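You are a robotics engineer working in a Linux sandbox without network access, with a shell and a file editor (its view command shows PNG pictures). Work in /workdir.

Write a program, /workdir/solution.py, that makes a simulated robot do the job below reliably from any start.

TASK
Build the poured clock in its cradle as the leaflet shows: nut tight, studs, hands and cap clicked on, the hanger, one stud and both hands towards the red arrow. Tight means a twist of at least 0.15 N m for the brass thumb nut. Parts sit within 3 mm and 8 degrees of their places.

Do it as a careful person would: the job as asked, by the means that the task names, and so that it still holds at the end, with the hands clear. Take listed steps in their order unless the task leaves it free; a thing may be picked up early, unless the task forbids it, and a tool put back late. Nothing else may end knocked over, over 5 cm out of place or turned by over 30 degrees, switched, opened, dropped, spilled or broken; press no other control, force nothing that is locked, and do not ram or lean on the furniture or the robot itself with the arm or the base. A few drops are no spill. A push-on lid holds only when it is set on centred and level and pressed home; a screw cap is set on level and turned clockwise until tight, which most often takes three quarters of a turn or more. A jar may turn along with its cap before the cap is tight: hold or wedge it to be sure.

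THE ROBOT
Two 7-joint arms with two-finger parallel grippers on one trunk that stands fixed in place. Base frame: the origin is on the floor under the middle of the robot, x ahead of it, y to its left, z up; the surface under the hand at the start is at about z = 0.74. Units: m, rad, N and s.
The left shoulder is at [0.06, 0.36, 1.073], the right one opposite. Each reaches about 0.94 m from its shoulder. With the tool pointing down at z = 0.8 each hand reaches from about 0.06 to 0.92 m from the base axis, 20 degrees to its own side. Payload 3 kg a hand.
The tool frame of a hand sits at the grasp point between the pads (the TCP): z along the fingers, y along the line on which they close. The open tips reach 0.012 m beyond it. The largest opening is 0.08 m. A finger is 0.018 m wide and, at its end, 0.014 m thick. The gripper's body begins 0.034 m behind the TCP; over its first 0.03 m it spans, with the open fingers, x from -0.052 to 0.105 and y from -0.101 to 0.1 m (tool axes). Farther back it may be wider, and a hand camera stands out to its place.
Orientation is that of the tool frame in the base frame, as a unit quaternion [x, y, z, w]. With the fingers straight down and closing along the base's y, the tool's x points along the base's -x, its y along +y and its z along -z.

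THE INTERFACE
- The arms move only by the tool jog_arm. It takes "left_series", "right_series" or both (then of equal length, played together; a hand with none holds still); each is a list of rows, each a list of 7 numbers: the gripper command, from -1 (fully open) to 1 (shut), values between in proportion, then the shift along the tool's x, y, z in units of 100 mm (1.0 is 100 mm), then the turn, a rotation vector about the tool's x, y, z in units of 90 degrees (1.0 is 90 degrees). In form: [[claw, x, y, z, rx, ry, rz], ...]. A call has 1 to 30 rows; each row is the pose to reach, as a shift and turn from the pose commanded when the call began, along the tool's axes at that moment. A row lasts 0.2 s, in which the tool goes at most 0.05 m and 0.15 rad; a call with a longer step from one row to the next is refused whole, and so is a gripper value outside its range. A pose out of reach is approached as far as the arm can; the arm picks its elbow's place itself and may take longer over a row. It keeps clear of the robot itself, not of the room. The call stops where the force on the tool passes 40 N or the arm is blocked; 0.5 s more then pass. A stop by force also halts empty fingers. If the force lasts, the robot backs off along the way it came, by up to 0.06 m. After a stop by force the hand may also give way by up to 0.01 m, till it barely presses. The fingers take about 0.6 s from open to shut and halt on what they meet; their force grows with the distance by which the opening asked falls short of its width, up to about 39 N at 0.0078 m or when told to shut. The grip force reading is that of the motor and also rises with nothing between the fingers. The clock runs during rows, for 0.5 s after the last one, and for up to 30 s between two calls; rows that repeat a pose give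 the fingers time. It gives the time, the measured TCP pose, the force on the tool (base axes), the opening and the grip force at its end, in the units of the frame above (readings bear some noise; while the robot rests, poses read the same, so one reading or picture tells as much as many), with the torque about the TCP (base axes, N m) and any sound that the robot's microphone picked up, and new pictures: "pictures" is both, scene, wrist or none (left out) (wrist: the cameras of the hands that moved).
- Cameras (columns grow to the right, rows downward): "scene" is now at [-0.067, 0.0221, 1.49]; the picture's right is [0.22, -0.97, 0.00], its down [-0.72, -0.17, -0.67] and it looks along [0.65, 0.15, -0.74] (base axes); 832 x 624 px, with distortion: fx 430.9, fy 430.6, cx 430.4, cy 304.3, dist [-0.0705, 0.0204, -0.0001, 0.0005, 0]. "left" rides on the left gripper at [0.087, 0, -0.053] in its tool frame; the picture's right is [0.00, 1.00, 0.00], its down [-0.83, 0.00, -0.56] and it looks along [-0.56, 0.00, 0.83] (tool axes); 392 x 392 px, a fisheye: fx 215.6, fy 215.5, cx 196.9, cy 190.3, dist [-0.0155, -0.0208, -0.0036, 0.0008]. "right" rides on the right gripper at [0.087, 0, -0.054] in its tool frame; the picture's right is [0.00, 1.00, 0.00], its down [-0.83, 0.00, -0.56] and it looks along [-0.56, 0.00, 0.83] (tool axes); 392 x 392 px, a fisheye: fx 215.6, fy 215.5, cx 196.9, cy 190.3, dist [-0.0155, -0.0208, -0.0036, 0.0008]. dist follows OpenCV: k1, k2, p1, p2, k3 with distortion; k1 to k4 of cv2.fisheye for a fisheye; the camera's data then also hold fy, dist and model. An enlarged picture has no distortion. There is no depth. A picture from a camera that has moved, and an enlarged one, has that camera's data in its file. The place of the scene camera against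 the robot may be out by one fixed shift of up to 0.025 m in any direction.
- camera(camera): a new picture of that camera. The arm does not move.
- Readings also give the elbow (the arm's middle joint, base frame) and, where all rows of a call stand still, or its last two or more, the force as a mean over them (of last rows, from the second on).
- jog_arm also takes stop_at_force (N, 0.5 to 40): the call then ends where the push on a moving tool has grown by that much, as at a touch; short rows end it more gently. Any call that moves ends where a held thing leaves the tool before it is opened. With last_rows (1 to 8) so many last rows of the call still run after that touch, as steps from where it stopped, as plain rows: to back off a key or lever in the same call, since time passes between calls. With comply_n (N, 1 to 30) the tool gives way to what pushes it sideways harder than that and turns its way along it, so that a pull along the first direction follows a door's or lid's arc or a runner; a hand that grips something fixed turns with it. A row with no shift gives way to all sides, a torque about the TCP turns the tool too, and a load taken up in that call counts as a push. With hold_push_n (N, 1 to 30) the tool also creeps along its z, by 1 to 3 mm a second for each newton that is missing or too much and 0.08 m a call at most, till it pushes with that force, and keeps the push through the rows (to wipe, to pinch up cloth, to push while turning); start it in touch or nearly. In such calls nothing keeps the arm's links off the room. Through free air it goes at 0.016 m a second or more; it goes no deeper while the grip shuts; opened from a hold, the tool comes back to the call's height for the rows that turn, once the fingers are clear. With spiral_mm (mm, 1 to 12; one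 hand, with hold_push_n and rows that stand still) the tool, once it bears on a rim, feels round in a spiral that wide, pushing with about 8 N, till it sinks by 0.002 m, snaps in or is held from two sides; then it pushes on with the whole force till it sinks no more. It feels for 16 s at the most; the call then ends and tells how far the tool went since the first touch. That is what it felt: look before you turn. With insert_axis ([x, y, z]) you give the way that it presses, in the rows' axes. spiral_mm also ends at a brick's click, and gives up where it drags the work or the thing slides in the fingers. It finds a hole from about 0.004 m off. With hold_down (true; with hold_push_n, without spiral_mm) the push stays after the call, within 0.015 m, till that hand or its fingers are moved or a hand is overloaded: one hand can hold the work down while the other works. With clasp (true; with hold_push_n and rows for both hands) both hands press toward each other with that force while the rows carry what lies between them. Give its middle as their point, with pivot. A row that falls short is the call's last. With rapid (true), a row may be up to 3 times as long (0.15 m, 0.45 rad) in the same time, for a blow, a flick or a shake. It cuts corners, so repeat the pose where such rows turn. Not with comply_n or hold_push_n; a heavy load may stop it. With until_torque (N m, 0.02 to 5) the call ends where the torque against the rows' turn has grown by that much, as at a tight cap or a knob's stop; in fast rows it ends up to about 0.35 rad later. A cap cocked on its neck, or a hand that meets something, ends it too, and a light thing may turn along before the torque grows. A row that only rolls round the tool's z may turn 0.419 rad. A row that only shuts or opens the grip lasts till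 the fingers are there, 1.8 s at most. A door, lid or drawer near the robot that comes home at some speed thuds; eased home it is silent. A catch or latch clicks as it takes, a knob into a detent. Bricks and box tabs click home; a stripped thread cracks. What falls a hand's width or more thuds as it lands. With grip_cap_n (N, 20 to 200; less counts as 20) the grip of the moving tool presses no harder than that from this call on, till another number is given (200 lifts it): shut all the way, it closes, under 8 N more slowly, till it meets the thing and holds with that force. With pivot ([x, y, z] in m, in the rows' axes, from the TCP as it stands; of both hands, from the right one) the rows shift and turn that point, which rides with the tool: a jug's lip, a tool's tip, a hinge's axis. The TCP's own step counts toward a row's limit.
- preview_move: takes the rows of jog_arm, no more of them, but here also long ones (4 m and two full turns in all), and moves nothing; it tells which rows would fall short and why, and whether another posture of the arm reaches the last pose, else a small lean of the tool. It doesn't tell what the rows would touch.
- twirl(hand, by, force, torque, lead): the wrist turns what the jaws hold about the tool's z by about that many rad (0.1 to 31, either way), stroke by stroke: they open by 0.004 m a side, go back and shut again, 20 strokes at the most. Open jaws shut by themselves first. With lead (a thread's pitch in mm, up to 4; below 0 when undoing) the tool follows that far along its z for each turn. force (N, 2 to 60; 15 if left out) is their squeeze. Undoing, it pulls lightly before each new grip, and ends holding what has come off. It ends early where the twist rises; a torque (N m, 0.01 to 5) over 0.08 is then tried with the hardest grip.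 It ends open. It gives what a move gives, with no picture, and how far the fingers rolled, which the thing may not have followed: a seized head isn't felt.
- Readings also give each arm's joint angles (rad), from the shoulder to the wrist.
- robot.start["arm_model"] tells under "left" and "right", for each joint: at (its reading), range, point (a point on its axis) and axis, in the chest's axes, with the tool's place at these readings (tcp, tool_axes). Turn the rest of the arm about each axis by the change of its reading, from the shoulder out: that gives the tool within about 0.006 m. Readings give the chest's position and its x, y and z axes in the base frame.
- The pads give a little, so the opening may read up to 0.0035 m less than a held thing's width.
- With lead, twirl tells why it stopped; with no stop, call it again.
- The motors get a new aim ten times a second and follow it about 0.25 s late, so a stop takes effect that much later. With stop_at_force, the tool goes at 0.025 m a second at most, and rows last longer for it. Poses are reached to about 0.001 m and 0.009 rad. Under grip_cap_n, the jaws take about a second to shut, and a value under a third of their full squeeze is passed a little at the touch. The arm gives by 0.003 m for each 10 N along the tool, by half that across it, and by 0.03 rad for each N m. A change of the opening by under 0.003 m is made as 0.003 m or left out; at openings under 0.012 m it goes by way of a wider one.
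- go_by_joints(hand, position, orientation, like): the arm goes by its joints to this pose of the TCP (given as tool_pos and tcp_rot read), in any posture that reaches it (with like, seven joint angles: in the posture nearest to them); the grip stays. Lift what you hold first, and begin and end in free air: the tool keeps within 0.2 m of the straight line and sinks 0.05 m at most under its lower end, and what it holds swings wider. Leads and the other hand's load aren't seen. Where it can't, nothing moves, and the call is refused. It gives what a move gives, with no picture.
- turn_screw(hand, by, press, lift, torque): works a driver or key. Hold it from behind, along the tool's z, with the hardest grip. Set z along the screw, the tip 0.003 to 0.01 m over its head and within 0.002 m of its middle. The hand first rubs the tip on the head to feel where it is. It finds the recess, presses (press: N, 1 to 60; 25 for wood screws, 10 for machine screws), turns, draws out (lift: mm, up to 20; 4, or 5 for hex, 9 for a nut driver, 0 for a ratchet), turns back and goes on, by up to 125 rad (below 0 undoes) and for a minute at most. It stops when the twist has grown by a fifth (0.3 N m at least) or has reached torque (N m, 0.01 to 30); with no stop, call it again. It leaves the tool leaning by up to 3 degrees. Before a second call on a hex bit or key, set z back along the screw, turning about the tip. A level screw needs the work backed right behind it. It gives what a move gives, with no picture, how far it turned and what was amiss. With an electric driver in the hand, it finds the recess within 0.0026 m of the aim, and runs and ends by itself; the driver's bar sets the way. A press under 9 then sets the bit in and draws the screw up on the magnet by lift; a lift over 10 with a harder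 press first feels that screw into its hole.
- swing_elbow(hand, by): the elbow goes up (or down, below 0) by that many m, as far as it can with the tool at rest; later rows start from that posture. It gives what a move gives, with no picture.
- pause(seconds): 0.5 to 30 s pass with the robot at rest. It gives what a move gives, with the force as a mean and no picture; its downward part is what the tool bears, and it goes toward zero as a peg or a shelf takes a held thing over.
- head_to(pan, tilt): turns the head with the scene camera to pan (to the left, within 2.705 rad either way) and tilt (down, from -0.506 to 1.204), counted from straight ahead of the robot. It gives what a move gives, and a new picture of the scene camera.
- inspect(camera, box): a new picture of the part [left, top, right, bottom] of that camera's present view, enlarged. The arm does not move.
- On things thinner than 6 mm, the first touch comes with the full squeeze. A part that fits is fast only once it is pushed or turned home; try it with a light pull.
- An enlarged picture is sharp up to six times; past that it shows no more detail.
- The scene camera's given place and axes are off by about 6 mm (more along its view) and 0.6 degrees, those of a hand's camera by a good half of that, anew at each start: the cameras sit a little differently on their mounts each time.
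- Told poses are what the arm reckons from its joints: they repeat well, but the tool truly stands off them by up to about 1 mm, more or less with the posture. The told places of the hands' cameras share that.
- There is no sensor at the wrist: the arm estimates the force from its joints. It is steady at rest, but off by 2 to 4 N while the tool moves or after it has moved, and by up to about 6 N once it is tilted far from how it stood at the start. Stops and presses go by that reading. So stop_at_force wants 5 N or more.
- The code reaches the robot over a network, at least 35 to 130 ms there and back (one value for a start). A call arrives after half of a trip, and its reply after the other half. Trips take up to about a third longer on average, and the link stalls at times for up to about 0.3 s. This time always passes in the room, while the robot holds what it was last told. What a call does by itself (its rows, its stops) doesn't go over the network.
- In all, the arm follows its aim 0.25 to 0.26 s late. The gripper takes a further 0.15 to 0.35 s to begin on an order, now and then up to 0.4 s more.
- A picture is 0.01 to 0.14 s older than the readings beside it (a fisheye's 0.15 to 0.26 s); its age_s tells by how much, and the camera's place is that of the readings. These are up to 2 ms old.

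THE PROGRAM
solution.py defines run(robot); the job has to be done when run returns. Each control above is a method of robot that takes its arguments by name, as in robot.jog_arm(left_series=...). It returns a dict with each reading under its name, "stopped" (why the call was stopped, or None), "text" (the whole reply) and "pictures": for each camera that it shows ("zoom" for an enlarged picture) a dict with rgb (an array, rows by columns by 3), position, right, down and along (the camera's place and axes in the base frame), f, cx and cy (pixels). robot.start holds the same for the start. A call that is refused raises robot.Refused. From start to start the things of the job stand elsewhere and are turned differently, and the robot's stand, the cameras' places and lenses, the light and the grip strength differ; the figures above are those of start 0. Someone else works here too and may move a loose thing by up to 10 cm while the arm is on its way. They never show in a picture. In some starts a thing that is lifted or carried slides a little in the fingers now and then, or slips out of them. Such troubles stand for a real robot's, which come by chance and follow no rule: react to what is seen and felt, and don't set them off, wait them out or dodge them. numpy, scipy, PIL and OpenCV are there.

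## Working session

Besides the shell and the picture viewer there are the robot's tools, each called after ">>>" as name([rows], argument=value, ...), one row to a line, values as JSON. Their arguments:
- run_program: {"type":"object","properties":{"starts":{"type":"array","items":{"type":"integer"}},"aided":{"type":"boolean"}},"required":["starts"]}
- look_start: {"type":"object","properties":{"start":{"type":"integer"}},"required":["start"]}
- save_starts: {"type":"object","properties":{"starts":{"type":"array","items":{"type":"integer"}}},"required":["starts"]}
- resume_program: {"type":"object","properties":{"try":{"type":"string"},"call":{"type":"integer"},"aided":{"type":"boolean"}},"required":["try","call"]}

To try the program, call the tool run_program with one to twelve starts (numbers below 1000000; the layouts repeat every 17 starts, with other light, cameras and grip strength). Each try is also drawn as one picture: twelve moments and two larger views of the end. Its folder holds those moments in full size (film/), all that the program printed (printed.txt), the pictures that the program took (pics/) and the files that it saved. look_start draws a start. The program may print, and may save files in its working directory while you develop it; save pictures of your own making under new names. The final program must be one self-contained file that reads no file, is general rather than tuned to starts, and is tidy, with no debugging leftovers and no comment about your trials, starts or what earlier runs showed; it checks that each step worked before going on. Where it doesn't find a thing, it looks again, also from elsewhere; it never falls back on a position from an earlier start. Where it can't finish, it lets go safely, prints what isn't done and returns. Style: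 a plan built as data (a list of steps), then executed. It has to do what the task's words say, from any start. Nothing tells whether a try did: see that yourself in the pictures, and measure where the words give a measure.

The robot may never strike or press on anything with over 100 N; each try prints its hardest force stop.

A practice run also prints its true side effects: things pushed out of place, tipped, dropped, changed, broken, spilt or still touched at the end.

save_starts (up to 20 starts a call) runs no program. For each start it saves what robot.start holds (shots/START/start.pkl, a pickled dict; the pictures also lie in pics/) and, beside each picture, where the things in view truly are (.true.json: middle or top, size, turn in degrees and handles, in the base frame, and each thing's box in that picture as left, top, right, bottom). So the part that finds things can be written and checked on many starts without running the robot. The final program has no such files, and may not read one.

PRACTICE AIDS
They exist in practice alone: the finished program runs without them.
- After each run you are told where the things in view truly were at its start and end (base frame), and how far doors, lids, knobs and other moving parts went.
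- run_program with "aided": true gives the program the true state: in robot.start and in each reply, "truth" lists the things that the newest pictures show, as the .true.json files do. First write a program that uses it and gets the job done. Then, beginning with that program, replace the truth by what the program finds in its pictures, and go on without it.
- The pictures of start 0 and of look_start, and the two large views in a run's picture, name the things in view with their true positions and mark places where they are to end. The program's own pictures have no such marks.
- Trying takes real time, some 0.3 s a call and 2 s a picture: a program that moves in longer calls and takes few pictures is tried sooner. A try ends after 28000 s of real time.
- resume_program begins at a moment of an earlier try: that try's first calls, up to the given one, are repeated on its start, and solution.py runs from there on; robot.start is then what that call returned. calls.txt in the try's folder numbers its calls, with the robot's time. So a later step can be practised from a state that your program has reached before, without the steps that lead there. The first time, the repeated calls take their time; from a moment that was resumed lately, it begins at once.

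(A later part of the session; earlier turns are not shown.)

```bash
cd /workdir; ls; ls dev; cat dev/mk; cat dev/x_drop.py; wc -l src/*
```

```text
dev
pics
runs
shots
solution.py
src
start0
backup
cal.py
core.py
data.py
drops
e1.py
e10.py
e11.py
e12.py
e13.py
e2.py
e3.py
e4.py
e5.py
e6.py
e7.py
e8.py
e9.py
ed.py
face_ok.py
hook.py
hook0.py
kin.py
lg
lib.py
lib0.py
mk
mont.py
ob
pm
sv
t1.py
t10.py
t11.py
t12.py
t13.py
t14.py
t15.py
t16.py
t17.py
t18.py
t2.py
t20.py
t21.py
t22.py
t23.py
t24.py
t25.py
t26.py
t27.py
t28.py
t29.py
t29b.py
t3.py
t30.py
t31.py
t32.py
t33.py
t34.py
t35.py
t36.py
t37.py
t38.py
t39.py
t4.py
t40.py
t41.py
t42.py
t43.py
t44.py
t45.py
t46.py
t47.py
t48.py
t49.py
t5.py
t50.py
t53.py
t54.py
t6.py
t7.py
t8.py
t9.py
vis.py
x_drop.py
x_mdrop.py
x_press.py
x_press2.py
x_turn.py
xp
#!/bin/bash
# mk [final] | mk LAST ATTEMPTS [RUN FIRST]
cd /workdir
if [ "$1" = final ]; then cat src/[a-z]_*.py > solution.py; exit; fi
{ cat src/[a-z]_*.py dev/hook.py; echo "LAST=${1:-99}; ATTEMPTS=${2:-ATTEMPTS}; RESUME='$3'; FIRST=${4:-0}; SAVE=${SAVE:-1}"; [ -n "$EXTRA" ] && cat $EXTRA; } > solution.py
python3 -m py_compile solution.py && rm -rf __pycache__
[ -n "$3" ] && grep "=== step $4 " runs/$3/log.txt
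exit 0
DROPS={1:2,2:1}
@patch(_Job,'carry_out')
def _(old,self,step):
    i=[s is step for s in PLAN].index(True); D['todrop']=DROPS.get(i,0)
    D.setdefault('rng',np.random.default_rng(int(1e4*sum(D['start']['left_tool_pos']))+SEED))
    return old(self,step) or i>=4
@patch(Arm,'follow')
def _(old,self,poses,openings=None,touching=False,**k):
    if self.load and D.get('todrop') and sys._getframe(2).f_code.co_name=='travel' and len(poses)>8:
        D['todrop']-=1; n=int(D['rng'].integers(1,min(9,len(poses)-5))); kind=self.load; w=min(WIDEST,self.reading('grip_width')+(0.04 if kind=='face' else 0.012))
        self.load=None
        old(self,poses[:n+3],[self.opening]*n+[w]*3,True); self.take_measured(); D['dropped']=1; D['kind']=kind
        log(f"   DROP {kind} at {ts(self.pose)}")
        raise Trouble(f"the {kind} was dropped")
    return old(self,poses,openings,touching,**k)
SEED=3
   118 src/a_base.py
   169 src/b_vision.py
   160 src/c_parts.py
   293 src/d_arm.py
   190 src/e_survey.py
   123 src/f_plan.py
   894 src/g_job.py
  1947 total
```

```bash
cd /workdir; dev/mk final; python3 -m py_compile solution.py; rm -rf __pycache__; cp -r src dev/backup/src_081; grep -n "open(\|hook\|truth" solution.py | head; wc solution.py
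```

```text
  1947  12601 100327 solution.py
```

>>> run_program(starts=[312,313,314,315,316,317,318,319,320,321,322,323])

```text
start 312: the program ran to its end; ended at 1031 s after 459 calls; force stops 0; side effects: none; picture: runs/081_start312/film.png
truly, at the start (base frame, m): clock cradle middle [0.686, -0.07, 0.763], turned 90.0 degrees; black clock movement middle [0.539, 0.274, 0.773], turned 166.0 degrees; poured clock face middle [0.7, 0.333, 0.782], turned -100.0 degrees; brass thumb nut middle [0.395, -0.247, 0.744], turned -66.0 degrees; short yellow hand middle [0.64, -0.235, 0.759], turned -90.0 degrees; long white hand middle [0.649, -0.295, 0.759], turned -90.0 degrees; clock hand board middle [0.678, -0.3, 0.749], turned -90.0 degrees; clock face board middle [0.651, 0.342, 0.759], turned -100.0 degrees
truly, at the end (base frame, m): clock cradle middle [0.686, -0.07, 0.763], turned 90.0 degrees; black clock movement middle [0.693, -0.069, 0.794], turned 90.0 degrees; poured clock face middle [0.702, -0.069, 0.789], turned -90.0 degrees; brass thumb nut middle [0.702, -0.069, 0.796], turned -70.0 degrees; brass hour stud middle [0.631, -0.069, 0.794], turned 92.0 degrees; brass hour stud middle [0.773, -0.069, 0.794], turned 154.0 degrees; brass hour stud middle [0.702, -0.14, 0.794], turned 85.0 degrees; brass hour stud middle [0.703, 0.002, 0.794], turned -102.0 degrees; short yellow hand middle [0.684, -0.069, 0.805], turned 90.0 degrees; long white hand middle [0.675, -0.069, 0.811], turned 90.0 degrees; red centre cap middle [0.702, -0.069, 0.818], turned 16.0 degrees; clock face board middle [0.651, 0.343, 0.759], turned -100.0 degrees
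fourth stud clicked in: the stud is not where it was seen
The clock is built.

start 313: the program ran to its end; ended at 1076 s after 454 calls; force stops 0; side effects: none; picture: runs/081_start313/film.png
truly, at the start (base frame, m): clock cradle middle [0.641, 0.084, 0.763], turned -114.0 degrees; black clock movement middle [0.35, 0.275, 0.764], turned 46.0 degrees; poured clock face middle [0.728, 0.35, 0.782], turned -90.0 degrees; brass thumb nut middle [0.545, -0.333, 0.753], turned 19.0 degrees; brass hour stud middle [0.719, -0.198, 0.756], turned 24.0 degrees; brass hour stud middle [0.757, -0.333, 0.756], turned 119.0 degrees; brass hour stud middle [0.645, -0.149, 0.756], turned -38.0 degrees; brass hour stud middle [0.789, -0.35, 0.756], turned 89.0 degrees; short yellow hand middle [0.637, -0.178, 0.759], turned -92.0 degrees; long white hand middle [0.645, -0.238, 0.759], turned -92.0 degrees; red centre cap middle [0.634, -0.287, 0.753], turned 179.0 degrees; clock face board middle [0.678, 0.35, 0.759], turned -90.0 degrees; clock hand board middle [0.673, -0.244, 0.749], turned -92.0 degrees
truly, at the end (base frame, m): clock cradle middle [0.641, 0.084, 0.763], turned -114.0 degrees; black clock movement middle [0.636, 0.087, 0.794], turned -114.0 degrees; poured clock face middle [0.628, 0.09, 0.789], turned -114.0 degrees; brass thumb nut middle [0.628, 0.091, 0.796], turned 36.0 degrees; brass hour stud middle [0.656, 0.155, 0.794], turned 47.0 degrees; brass hour stud middle [0.599, 0.025, 0.794], turned 156.0 degrees; brass hour stud middle [0.692, 0.061, 0.794], turned -75.0 degrees; brass hour stud middle [0.563, 0.119, 0.794], turned 36.0 degrees; short yellow hand middle [0.645, 0.083, 0.805], turned -114.0 degrees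; long white hand middle [0.653, 0.08, 0.811], turned -114.0 degrees; red centre cap middle [0.628, 0.091, 0.818], turned -145.0 degrees
The clock is built.

start 314: the program ran to its end; ended at 1394 s after 625 calls; force stops 0; side effects: none; picture: runs/081_start314/film.png
truly, at the start (base frame, m): clock cradle middle [0.756, 0.108, 0.763], turned -14.0 degrees; black clock movement middle [0.503, 0.332, 0.768], turned 131.0 degrees; poured clock face middle [0.745, 0.414, 0.782], turned -96.0 degrees; brass thumb nut middle [0.592, -0.136, 0.753], turned -121.0 degrees; short yellow hand middle [0.681, -0.124, 0.759], turned -89.0 degrees; long white hand middle [0.691, -0.184, 0.759], turned -89.0 degrees; clock hand board middle [0.72, -0.189, 0.749], turned -89.0 degrees; clock face board middle [0.695, 0.42, 0.759], turned -96.0 degrees
truly, at the end (base frame, m): clock cradle middle [0.756, 0.108, 0.763], turned -14.0 degrees; black clock movement middle [0.755, 0.102, 0.794], turned -14.0 degrees; poured clock face middle [0.752, 0.093, 0.789], turned -105.0 degrees; brass thumb nut middle [0.753, 0.093, 0.796], turned -105.0 degrees; brass hour stud middle [0.821, 0.074, 0.794], turned 0.0 degrees; brass hour stud middle [0.733, 0.024, 0.794], turned -93.0 degrees; brass hour stud middle [0.771, 0.161, 0.794], turned 122.0 degrees; brass hour stud middle [0.684, 0.112, 0.794], turned -165.0 degrees; short yellow hand middle [0.757, 0.111, 0.805], turned -13.0 degrees; long white hand middle [0.759, 0.12, 0.811], turned -13.0 degrees; red centre cap middle [0.753, 0.093, 0.818], turned 168.0 degrees
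second stud clicked in: the stud and its place are not seen where they were
second stud clicked in: the stud and its place are not seen where they were
white hand clicked on, to the arrow: the white hand and its place are not seen where they were
white hand clicked on, to the arrow: the white hand and its place are not seen where they were
The clock is built.

start 315: the program ran to its end; ended at 1340 s after 596 calls; force stops 0; side effects: none; picture: runs/081_start315/film.png
truly, at the start (base frame, m): clock cradle middle [0.697, -0.054, 0.763], turned 77.0 degrees; black clock movement middle [0.53, 0.182, 0.773], turned 7.0 degrees; poured clock face middle [0.728, 0.262, 0.782], turned -89.0 degrees; brass thumb nut middle [0.527, -0.252, 0.753], turned -3.0 degrees; brass hour stud middle [0.692, -0.357, 0.756], turned -123.0 degrees; brass hour stud middle [0.738, -0.37, 0.756], turned 172.0 degrees; brass hour stud middle [0.754, -0.221, 0.746], turned -38.0 degrees; brass hour stud middle [0.684, -0.323, 0.756], turned 32.0 degrees; short yellow hand middle [0.627, -0.297, 0.759], turned -93.0 degrees; long white hand middle [0.633, -0.357, 0.759], turned -93.0 degrees; red centre cap middle [0.745, -0.337, 0.753], turned -70.0 degrees; clock face board middle [0.678, 0.261, 0.759], turned -89.0 degrees
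truly, at the end (base frame, m): clock cradle middle [0.698, -0.054, 0.763], turned 77.0 degrees; black clock movement middle [0.704, -0.055, 0.794], turned 77.0 degrees; poured clock face middle [0.713, -0.056, 0.789], turned -104.0 degrees; brass thumb nut middle [0.713, -0.057, 0.796], turned 0.0 degrees; brass hour stud middle [0.696, -0.125, 0.794], turned -106.0 degrees; brass hour stud middle [0.644, -0.04, 0.794], turned -123.0 degrees; brass hour stud middle [0.73, 0.012, 0.794], turned 94.0 degrees; brass hour stud middle [0.782, -0.073, 0.794], turned -11.0 degrees; short yellow hand middle [0.695, -0.054, 0.805], turned 80.0 degrees; long white hand middle [0.687, -0.051, 0.81], turned 76.0 degrees; red centre cap middle [0.713, -0.057, 0.818], turned -42.0 degrees; clock hand board middle [0.664, -0.365, 0.749], turned -93.0 degrees
fourth stud clicked in: the stud has slipped out of the fingers
The clock is built.

start 316: the program ran to its end; ended at 1167 s after 538 calls; force stops 1, the hardest at 41 N; side effects: none; picture: runs/081_start316/film.png
truly, at the start (base frame, m): clock cradle middle [0.638, 0.122, 0.763], turned -5.0 degrees; black clock movement middle [0.562, 0.411, 0.77], turned 97.0 degrees; poured clock face middle [0.781, 0.493, 0.782], turned -91.0 degrees; brass thumb nut middle [0.529, -0.141, 0.753], turned -79.0 degrees; brass hour stud middle [0.62, -0.19, 0.756], turned -174.0 degrees; short yellow hand middle [0.64, -0.085, 0.759], turned -90.0 degrees; long white hand middle [0.649, -0.145, 0.759], turned -90.0 degrees; red centre cap middle [0.712, -0.209, 0.753], turned -26.0 degrees; clock hand board middle [0.678, -0.15, 0.749], turned -90.0 degrees
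truly, at the end (base frame, m): clock cradle middle [0.638, 0.122, 0.763], turned -5.0 degrees; black clock movement middle [0.639, 0.117, 0.794], turned -5.0 degrees; poured clock face middle [0.637, 0.109, 0.789], turned -96.0 degrees; brass thumb nut middle [0.638, 0.108, 0.796], turned -76.0 degrees; brass hour stud middle [0.708, 0.101, 0.794], turned -156.0 degrees; brass hour stud middle [0.63, 0.038, 0.794], turned 169.0 degrees; brass hour stud middle [0.567, 0.116, 0.794], turned -101.0 degrees; short yellow hand middle [0.64, 0.126, 0.805], turned -7.0 degrees; long white hand middle [0.642, 0.135, 0.811], turned -9.0 degrees; red centre cap middle [0.638, 0.108, 0.818], turned -2.0 degrees
movement into the nest, hanger to the arrow: the movement is not where it was seen
movement into the nest, hanger to the arrow: the movement has slipped out of the fingers
The clock is built.

start 317: the program ran to its end; ended at 2184 s after 1166 calls; force stops 33, the hardest at 51 N; side effects: none; picture: runs/081_start317/film.png
truly, at the start (base frame, m): clock cradle middle [0.649, 0.102, 0.763], turned -85.0 degrees; black clock movement middle [0.545, 0.289, 0.773], turned -170.0 degrees; poured clock face middle [0.709, 0.389, 0.782], turned -84.0 degrees; brass thumb nut middle [0.524, -0.13, 0.749], turned 75.0 degrees; brass hour stud middle [0.71, -0.155, 0.756], turned 13.0 degrees; brass hour stud middle [0.679, -0.396, 0.746], turned -4.0 degrees; brass hour stud middle [0.705, -0.298, 0.756], turned -17.0 degrees; short yellow hand middle [0.64, -0.185, 0.759], turned -90.0 degrees; long white hand middle [0.649, -0.245, 0.759], turned -90.0 degrees; clock hand board middle [0.678, -0.25, 0.749], turned -90.0 degrees; clock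 face board middle [0.659, 0.384, 0.759], turned -84.0 degrees
truly, at the end (base frame, m): clock cradle middle [0.65, 0.101, 0.763], turned -85.0 degrees; black clock movement middle [0.645, 0.1, 0.794], turned -85.0 degrees; poured clock face middle [0.635, 0.1, 0.789], turned -86.0 degrees; brass thumb nut middle [0.636, 0.099, 0.796], turned 94.0 degrees; brass hour stud middle [0.706, 0.104, 0.794], turned 30.0 degrees; brass hour stud middle [0.565, 0.095, 0.794], turned -22.0 degrees; brass hour stud middle [0.631, 0.17, 0.794], turned -130.0 degrees; brass hour stud middle [0.64, 0.029, 0.794], turned 17.0 degrees; short yellow hand middle [0.654, 0.101, 0.805], turned -86.0 degrees; long white hand middle [0.663, 0.101, 0.808], turned 94.0 degrees; clock face board middle [0.659, 0.384, 0.759], turned -84.0 degrees
third stud clicked in: the stud is not where it was seen
white hand clicked on, to the arrow: the white hand has slipped out of the fingers
white hand clicked on, to the arrow: the white hand does not click
white hand clicked on, to the arrow: the white hand is not in its place
white hand clicked on, to the arrow: the white hand does not click
white hand clicked on, to the arrow: the white hand does not click
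white hand clicked on, to the arrow: the white hand does not click
white hand clicked on, to the arrow: the white hand does not click
white hand clicked on, to the arrow: the white hand does not click
white hand clicked on, to the arrow: the white hand does not click
white hand clicked on, to the arrow: the white hand does not click
Not done: white hand clicked on, to the arrow; cap clicked on

start 318: the program ran to its end; ended at 998 s after 451 calls; force stops 0; side effects: none; picture: runs/081_start318/film.png
truly, at the start (base frame, m): clock cradle middle [0.728, 0.0, 0.763], turned -90.0 degrees; black clock movement middle [0.472, 0.231, 0.768], turned 122.0 degrees; poured clock face middle [0.728, 0.294, 0.782], turned -102.0 degrees; brass thumb nut middle [0.548, -0.191, 0.744], turned -34.0 degrees; brass hour stud middle [0.786, -0.294, 0.756], turned -70.0 degrees; brass hour stud middle [0.799, -0.254, 0.756], turned 15.0 degrees; brass hour stud middle [0.886, -0.368, 0.747], turned 159.0 degrees; brass hour stud middle [0.791, -0.182, 0.747], turned -144.0 degrees; short yellow hand middle [0.69, -0.235, 0.759], turned -90.0 degrees; long white hand middle [0.699, -0.295, 0.759], turned -90.0 degrees; red centre cap middle [0.796, -0.214, 0.753], turned -63.0 degrees; clock face board middle [0.679, 0.304, 0.759], turned -102.0 degrees; clock hand board middle [0.728, -0.3, 0.749], turned -90.0 degrees; clock leaflet middle [0.993, 0.0, 0.873], turned -90.0 degrees
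truly, at the end (base frame, m): clock cradle middle [0.728, 0.0, 0.763], turned -90.0 degrees; black clock movement middle [0.723, 0.001, 0.794], turned -90.0 degrees; poured clock face middle [0.714, 0.001, 0.789], turned -90.0 degrees; brass thumb nut middle [0.714, 0.001, 0.796], turned -36.0 degrees; brass hour stud middle [0.714, 0.072, 0.794], turned -38.0 degrees; brass hour stud middle [0.714, -0.07, 0.794], turned -13.0 degrees; brass hour stud middle [0.643, 0.001, 0.794], turned -169.0 degrees; brass hour stud middle [0.785, 0.001, 0.794], turned 164.0 degrees; short yellow hand middle [0.732, 0.001, 0.805], turned -90.0 degrees; long white hand middle [0.741, 0.001, 0.811], turned -90.0 degrees; red centre cap middle [0.714, 0.001, 0.818], turned -47.0 degrees
The clock is built.

start 319: the program ran to its end; ended at 1357 s after 585 calls; force stops 1, the hardest at 40 N; side effects: none; picture: runs/081_start319/film.png
truly, at the start (base frame, m): clock cradle middle [0.693, 0.08, 0.763], turned -154.0 degrees; black clock movement middle [0.523, 0.412, 0.773], turned 82.0 degrees; poured clock face middle [0.709, 0.368, 0.782], turned -97.0 degrees; brass thumb nut middle [0.514, -0.317, 0.744], turned -164.0 degrees; brass hour stud middle [0.767, -0.166, 0.756], turned 10.0 degrees; brass hour stud middle [0.719, -0.337, 0.756], turned 12.0 degrees; brass hour stud middle [0.691, -0.216, 0.756], turned -100.0 degrees; brass hour stud middle [0.682, -0.279, 0.756], turned -177.0 degrees; short yellow hand middle [0.64, -0.185, 0.759], turned -90.0 degrees; long white hand middle [0.649, -0.245, 0.759], turned -90.0 degrees; clock hand board middle [0.678, -0.25, 0.749], turned -90.0 degrees; clock face board middle [0.66, 0.374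, 0.759], turned -97.0 degrees
truly, at the end (base frame, m): clock cradle middle [0.694, 0.08, 0.763], turned -154.0 degrees; black clock movement middle [0.693, 0.085, 0.794], turned -154.0 degrees; poured clock face middle [0.688, 0.092, 0.789], turned -67.0 degrees; brass thumb nut middle [0.689, 0.093, 0.796], turned -142.0 degrees; brass hour stud middle [0.661, 0.158, 0.794], turned -125.0 degrees; brass hour stud middle [0.623, 0.065, 0.794], turned 51.0 degrees; brass hour stud middle [0.754, 0.12, 0.794], turned -92.0 degrees; brass hour stud middle [0.716, 0.027, 0.794], turned -110.0 degrees; short yellow hand middle [0.697, 0.077, 0.805], turned -153.0 degrees; long white hand middle [0.7, 0.069, 0.811], turned -155.0 degrees; red centre cap middle [0.689, 0.093, 0.818], turned 113.0 degrees; clock face board middle [0.66, 0.374, 0.759], turned -97.0 degrees
nut tight, a stud hole to the arrow: the face has turned away from the arrow
third stud clicked in: the stud is not where it was seen
The clock is built.

start 320: the program ran to its end; ended at 983 s after 466 calls; force stops 0; side effects: none; picture: runs/081_start320/film.png
truly, at the start (base frame, m): clock cradle middle [0.727, -0.038, 0.763], turned 79.0 degrees; black clock movement middle [0.561, 0.28, 0.773], turned 158.0 degrees; poured clock face middle [0.734, 0.273, 0.782], turned -78.0 degrees; brass thumb nut middle [0.448, -0.242, 0.744], turned -168.0 degrees; brass hour stud middle [0.788, -0.258, 0.756], turned -174.0 degrees; brass hour stud middle [0.687, -0.333, 0.756], turned -61.0 degrees; brass hour stud middle [0.891, -0.422, 0.747], turned 115.0 degrees; brass hour stud middle [0.819, -0.318, 0.756], turned 61.0 degrees; short yellow hand middle [0.69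, -0.235, 0.759], turned -90.0 degrees; long white hand middle [0.699, -0.295, 0.759], turned -90.0 degrees; red centre cap middle [0.854, -0.407, 0.753], turned 22.0 degrees; clock face board middle [0.685, 0.262, 0.759], turned -78.0 degrees; clock hand board middle [0.728, -0.3, 0.749], turned -90.0 degrees; clock leaflet middle [0.995, 0.03, 0.873], turned -89.0 degrees
truly, at the end (base frame, m): clock cradle middle [0.727, -0.038, 0.763], turned 79.0 degrees; black clock movement middle [0.734, -0.039, 0.794], turned 79.0 degrees; poured clock face middle [0.744, -0.041, 0.789], turned -102.0 degrees; brass thumb nut middle [0.743, -0.041, 0.796], turned 180.0 degrees; brass hour stud middle [0.758, 0.028, 0.794], turned -155.0 degrees; brass hour stud middle [0.813, -0.056, 0.794], turned 1.0 degrees; brass hour stud middle [0.674, -0.027, 0.794], turned 151.0 degrees; brass hour stud middle [0.729, -0.111, 0.794], turned 82.0 degrees; short yellow hand middle [0.725, -0.037, 0.805], turned 79.0 degrees; long white hand middle [0.717, -0.035, 0.811], turned 79.0 degrees; red centre cap middle [0.743, -0.041, 0.818], turned 86.0 degrees
The clock is built.

start 321: the program ran to its end; ended at 1147 s after 509 calls; force stops 0; side effects: none; picture: runs/081_start321/film.png
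truly, at the start (base frame, m): clock cradle middle [0.741, -0.081, 0.763], turned 160.0 degrees; black clock movement middle [0.621, 0.129, 0.773], turned -173.0 degrees; poured clock face middle [0.766, 0.261, 0.782], turned -82.0 degrees; brass thumb nut middle [0.684, -0.314, 0.753], turned -167.0 degrees; short yellow hand middle [0.74, -0.285, 0.759], turned -90.0 degrees; long white hand middle [0.749, -0.345, 0.759], turned -90.0 degrees; clock face board middle [0.716, 0.254, 0.759], turned -82.0 degrees
truly, at the end (base frame, m): clock cradle middle [0.741, -0.081, 0.763], turned 160.0 degrees; black clock movement middle [0.744, -0.075, 0.794], turned 160.0 degrees; poured clock face middle [0.747, -0.066, 0.789], turned -111.0 degrees; brass thumb nut middle [0.747, -0.066, 0.796], turned -163.0 degrees; brass hour stud middle [0.722, -0.133, 0.794], turned 74.0 degrees; brass hour stud middle [0.681, -0.041, 0.794], turned 58.0 degrees; brass hour stud middle [0.773, 0.0, 0.794], turned -91.0 degrees; short yellow hand middle [0.741, -0.083, 0.805], turned 159.0 degrees; long white hand middle [0.738, -0.092, 0.811], turned 160.0 degrees; red centre cap middle [0.747, -0.066, 0.818], turned -21.0 degrees
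third stud clicked in: the stud is not where it was seen
The clock is built.

start 322: the program ran to its end; ended at 1105 s after 484 calls; force stops 0; side effects: none; picture: runs/081_start322/film.png
truly, at the start (base frame, m): clock cradle middle [0.639, 0.116, 0.763], turned 103.0 degrees; black clock movement middle [0.529, 0.363, 0.773], turned 109.0 degrees; poured clock face middle [0.698, 0.428, 0.782], turned -94.0 degrees; brass thumb nut middle [0.546, -0.061, 0.753], turned -43.0 degrees; brass hour stud middle [0.647, -0.171, 0.756], turned -105.0 degrees; brass hour stud middle [0.682, -0.248, 0.756], turned -118.0 degrees; brass hour stud middle [0.694, -0.038, 0.756], turned 65.0 degrees; brass hour stud middle [0.723, -0.246, 0.756], turned 151.0 degrees; short yellow hand middle [0.623, -0.08, 0.759], turned -87.0 degrees; long white hand middle [0.635, -0.14, 0.759], turned -87.0 degrees; red centre cap middle [0.75, -0.149, 0.753], turned -75.0 degrees; clock hand board middle [0.664, -0.143, 0.749], turned -87.0 degrees; clock face board middle [0.648, 0.431, 0.759], turned -94.0 degrees
truly, at the end (base frame, m): clock cradle middle [0.639, 0.116, 0.763], turned 103.0 degrees; black clock movement middle [0.646, 0.116, 0.794], turned 103.0 degrees; poured clock face middle [0.655, 0.119, 0.789], turned -78.0 degrees; brass thumb nut middle [0.655, 0.118, 0.796], turned -34.0 degrees; brass hour stud middle [0.725, 0.133, 0.794], turned -32.0 degrees; brass hour stud middle [0.641, 0.188, 0.794], turned -89.0 degrees; brass hour stud middle [0.67, 0.049, 0.794], turned 62.0 degrees; brass hour stud middle [0.586, 0.104, 0.794], turned 177.0 degrees; short yellow hand middle [0.637, 0.114, 0.805], turned 103.0 degrees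; long white hand middle [0.628, 0.112, 0.811], turned 103.0 degrees; red centre cap middle [0.655, 0.118, 0.818], turned -33.0 degrees; clock face board middle [0.648, 0.431, 0.759], turned -94.0 degrees
The clock is built.

start 323: the program ran to its end; ended at 1101 s after 486 calls; force stops 0; side effects: none; picture: runs/081_start323/film.png
truly, at the start (base frame, m): clock cradle middle [0.697, 0.156, 0.763], turned 82.0 degrees; black clock movement middle [0.519, 0.472, 0.773], turned 141.0 degrees; poured clock face middle [0.715, 0.483, 0.782], turned -91.0 degrees; brass thumb nut middle [0.518, -0.181, 0.749], turned -162.0 degrees; brass hour stud middle [0.682, -0.274, 0.747], turned 53.0 degrees; brass hour stud middle [0.643, -0.219, 0.756], turned 173.0 degrees; brass hour stud middle [0.749, -0.214, 0.756], turned 124.0 degrees; brass hour stud middle [0.65, -0.114, 0.756], turned -118.0 degrees; short yellow hand middle [0.64, -0.085, 0.759], turned -90.0 degrees; long white hand middle [0.649, -0.145, 0.759], turned -90.0 degrees; red centre cap middle [0.696, -0.203, 0.753], turned -131.0 degrees; clock face board middle [0.665, 0.484, 0.759], turned -91.0 degrees; clock hand board middle [0.678, -0.15, 0.749], turned -90.0 degrees; clock leaflet middle [0.946, 0.094, 0.873], turned -89.0 degrees
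truly, at the end (base frame, m): clock cradle middle [0.697, 0.156, 0.763], turned 82.0 degrees; black clock movement middle [0.704, 0.155, 0.794], turned 82.0 degrees; poured clock face middle [0.714, 0.154, 0.789], turned -99.0 degrees; brass thumb nut middle [0.713, 0.154, 0.796], turned -136.0 degrees; brass hour stud middle [0.703, 0.084, 0.794], turned -4.0 degrees; brass hour stud middle [0.724, 0.224, 0.794], turned -147.0 degrees; brass hour stud middle [0.643, 0.165, 0.794], turned 146.0 degrees; brass hour stud middle [0.784, 0.144, 0.794], turned -51.0 degrees; short yellow hand middle [0.695, 0.156, 0.805], turned 81.0 degrees; long white hand middle [0.686, 0.158, 0.811], turned 81.0 degrees; red centre cap middle [0.713, 0.154, 0.818], turned -108.0 degrees; clock face board middle [0.665, 0.484, 0.759], turned -91.0 degrees
nut tight, a stud hole to the arrow: the nut is not where it was seen
The clock is built.
```

```bash
cd /workdir; ls runs | tail -14; ls runs/081_start317 | head; cat dev/pm; grep -n "" runs/081_start317/calls.txt | sed -n '1,3p'
```

```text
080_start422
080_start423
081_start312
081_start313
081_start314
081_start315
081_start316
081_start317
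081_start318
081_start319
081_start320
081_start321
081_start322
081_start323
calls.txt
film
film.png
pics
printed.txt
solution.py
#!/usr/bin/env python3
# pm RUN cols size call1 call2 ...   montage of the zoom pics taken at these calls
import sys,cv2,numpy as np,glob
run,cols,size=sys.argv[1],int(sys.argv[2]),int(sys.argv[3]); ims=[]
calls=[int(l.split()[0]) for l in open(f'/workdir/runs/{run}/calls.txt') if 'inspect' in l]
fs=sorted(glob.glob(f'/workdir/runs/{run}/pics/*_zoom.png'),key=lambda f:int(f.split('/')[-1].split('_')[0]))
print(len(calls),len(fs))
for n in sys.argv[4:]:
    f=fs[calls.index(int(n))]
    im=cv2.imread(f); k=size/max(im.shape[:2]); im=cv2.resize(im,None,fx=k,fy=k,interpolation=cv2.INTER_CUBIC)
    c=np.zeros((size,size,3),np.uint8); c[:im.shape[0],:im.shape[1]]=im[:size,:size]; cv2.putText(c,str(n),(3,18),0,0.6,(255,0,255),2); ims.append(c)
while len(ims)%cols: ims.append(ims[0]*0)
cv2.imwrite('/tmp/m.png',np.vstack([np.hstack(ims[i:i+cols]) for i in range(0,len(ims),cols)]))
1:1 6.7 s jog_arm
2:2 7.8 s jog_arm
3:3 7.9 s inspect
```

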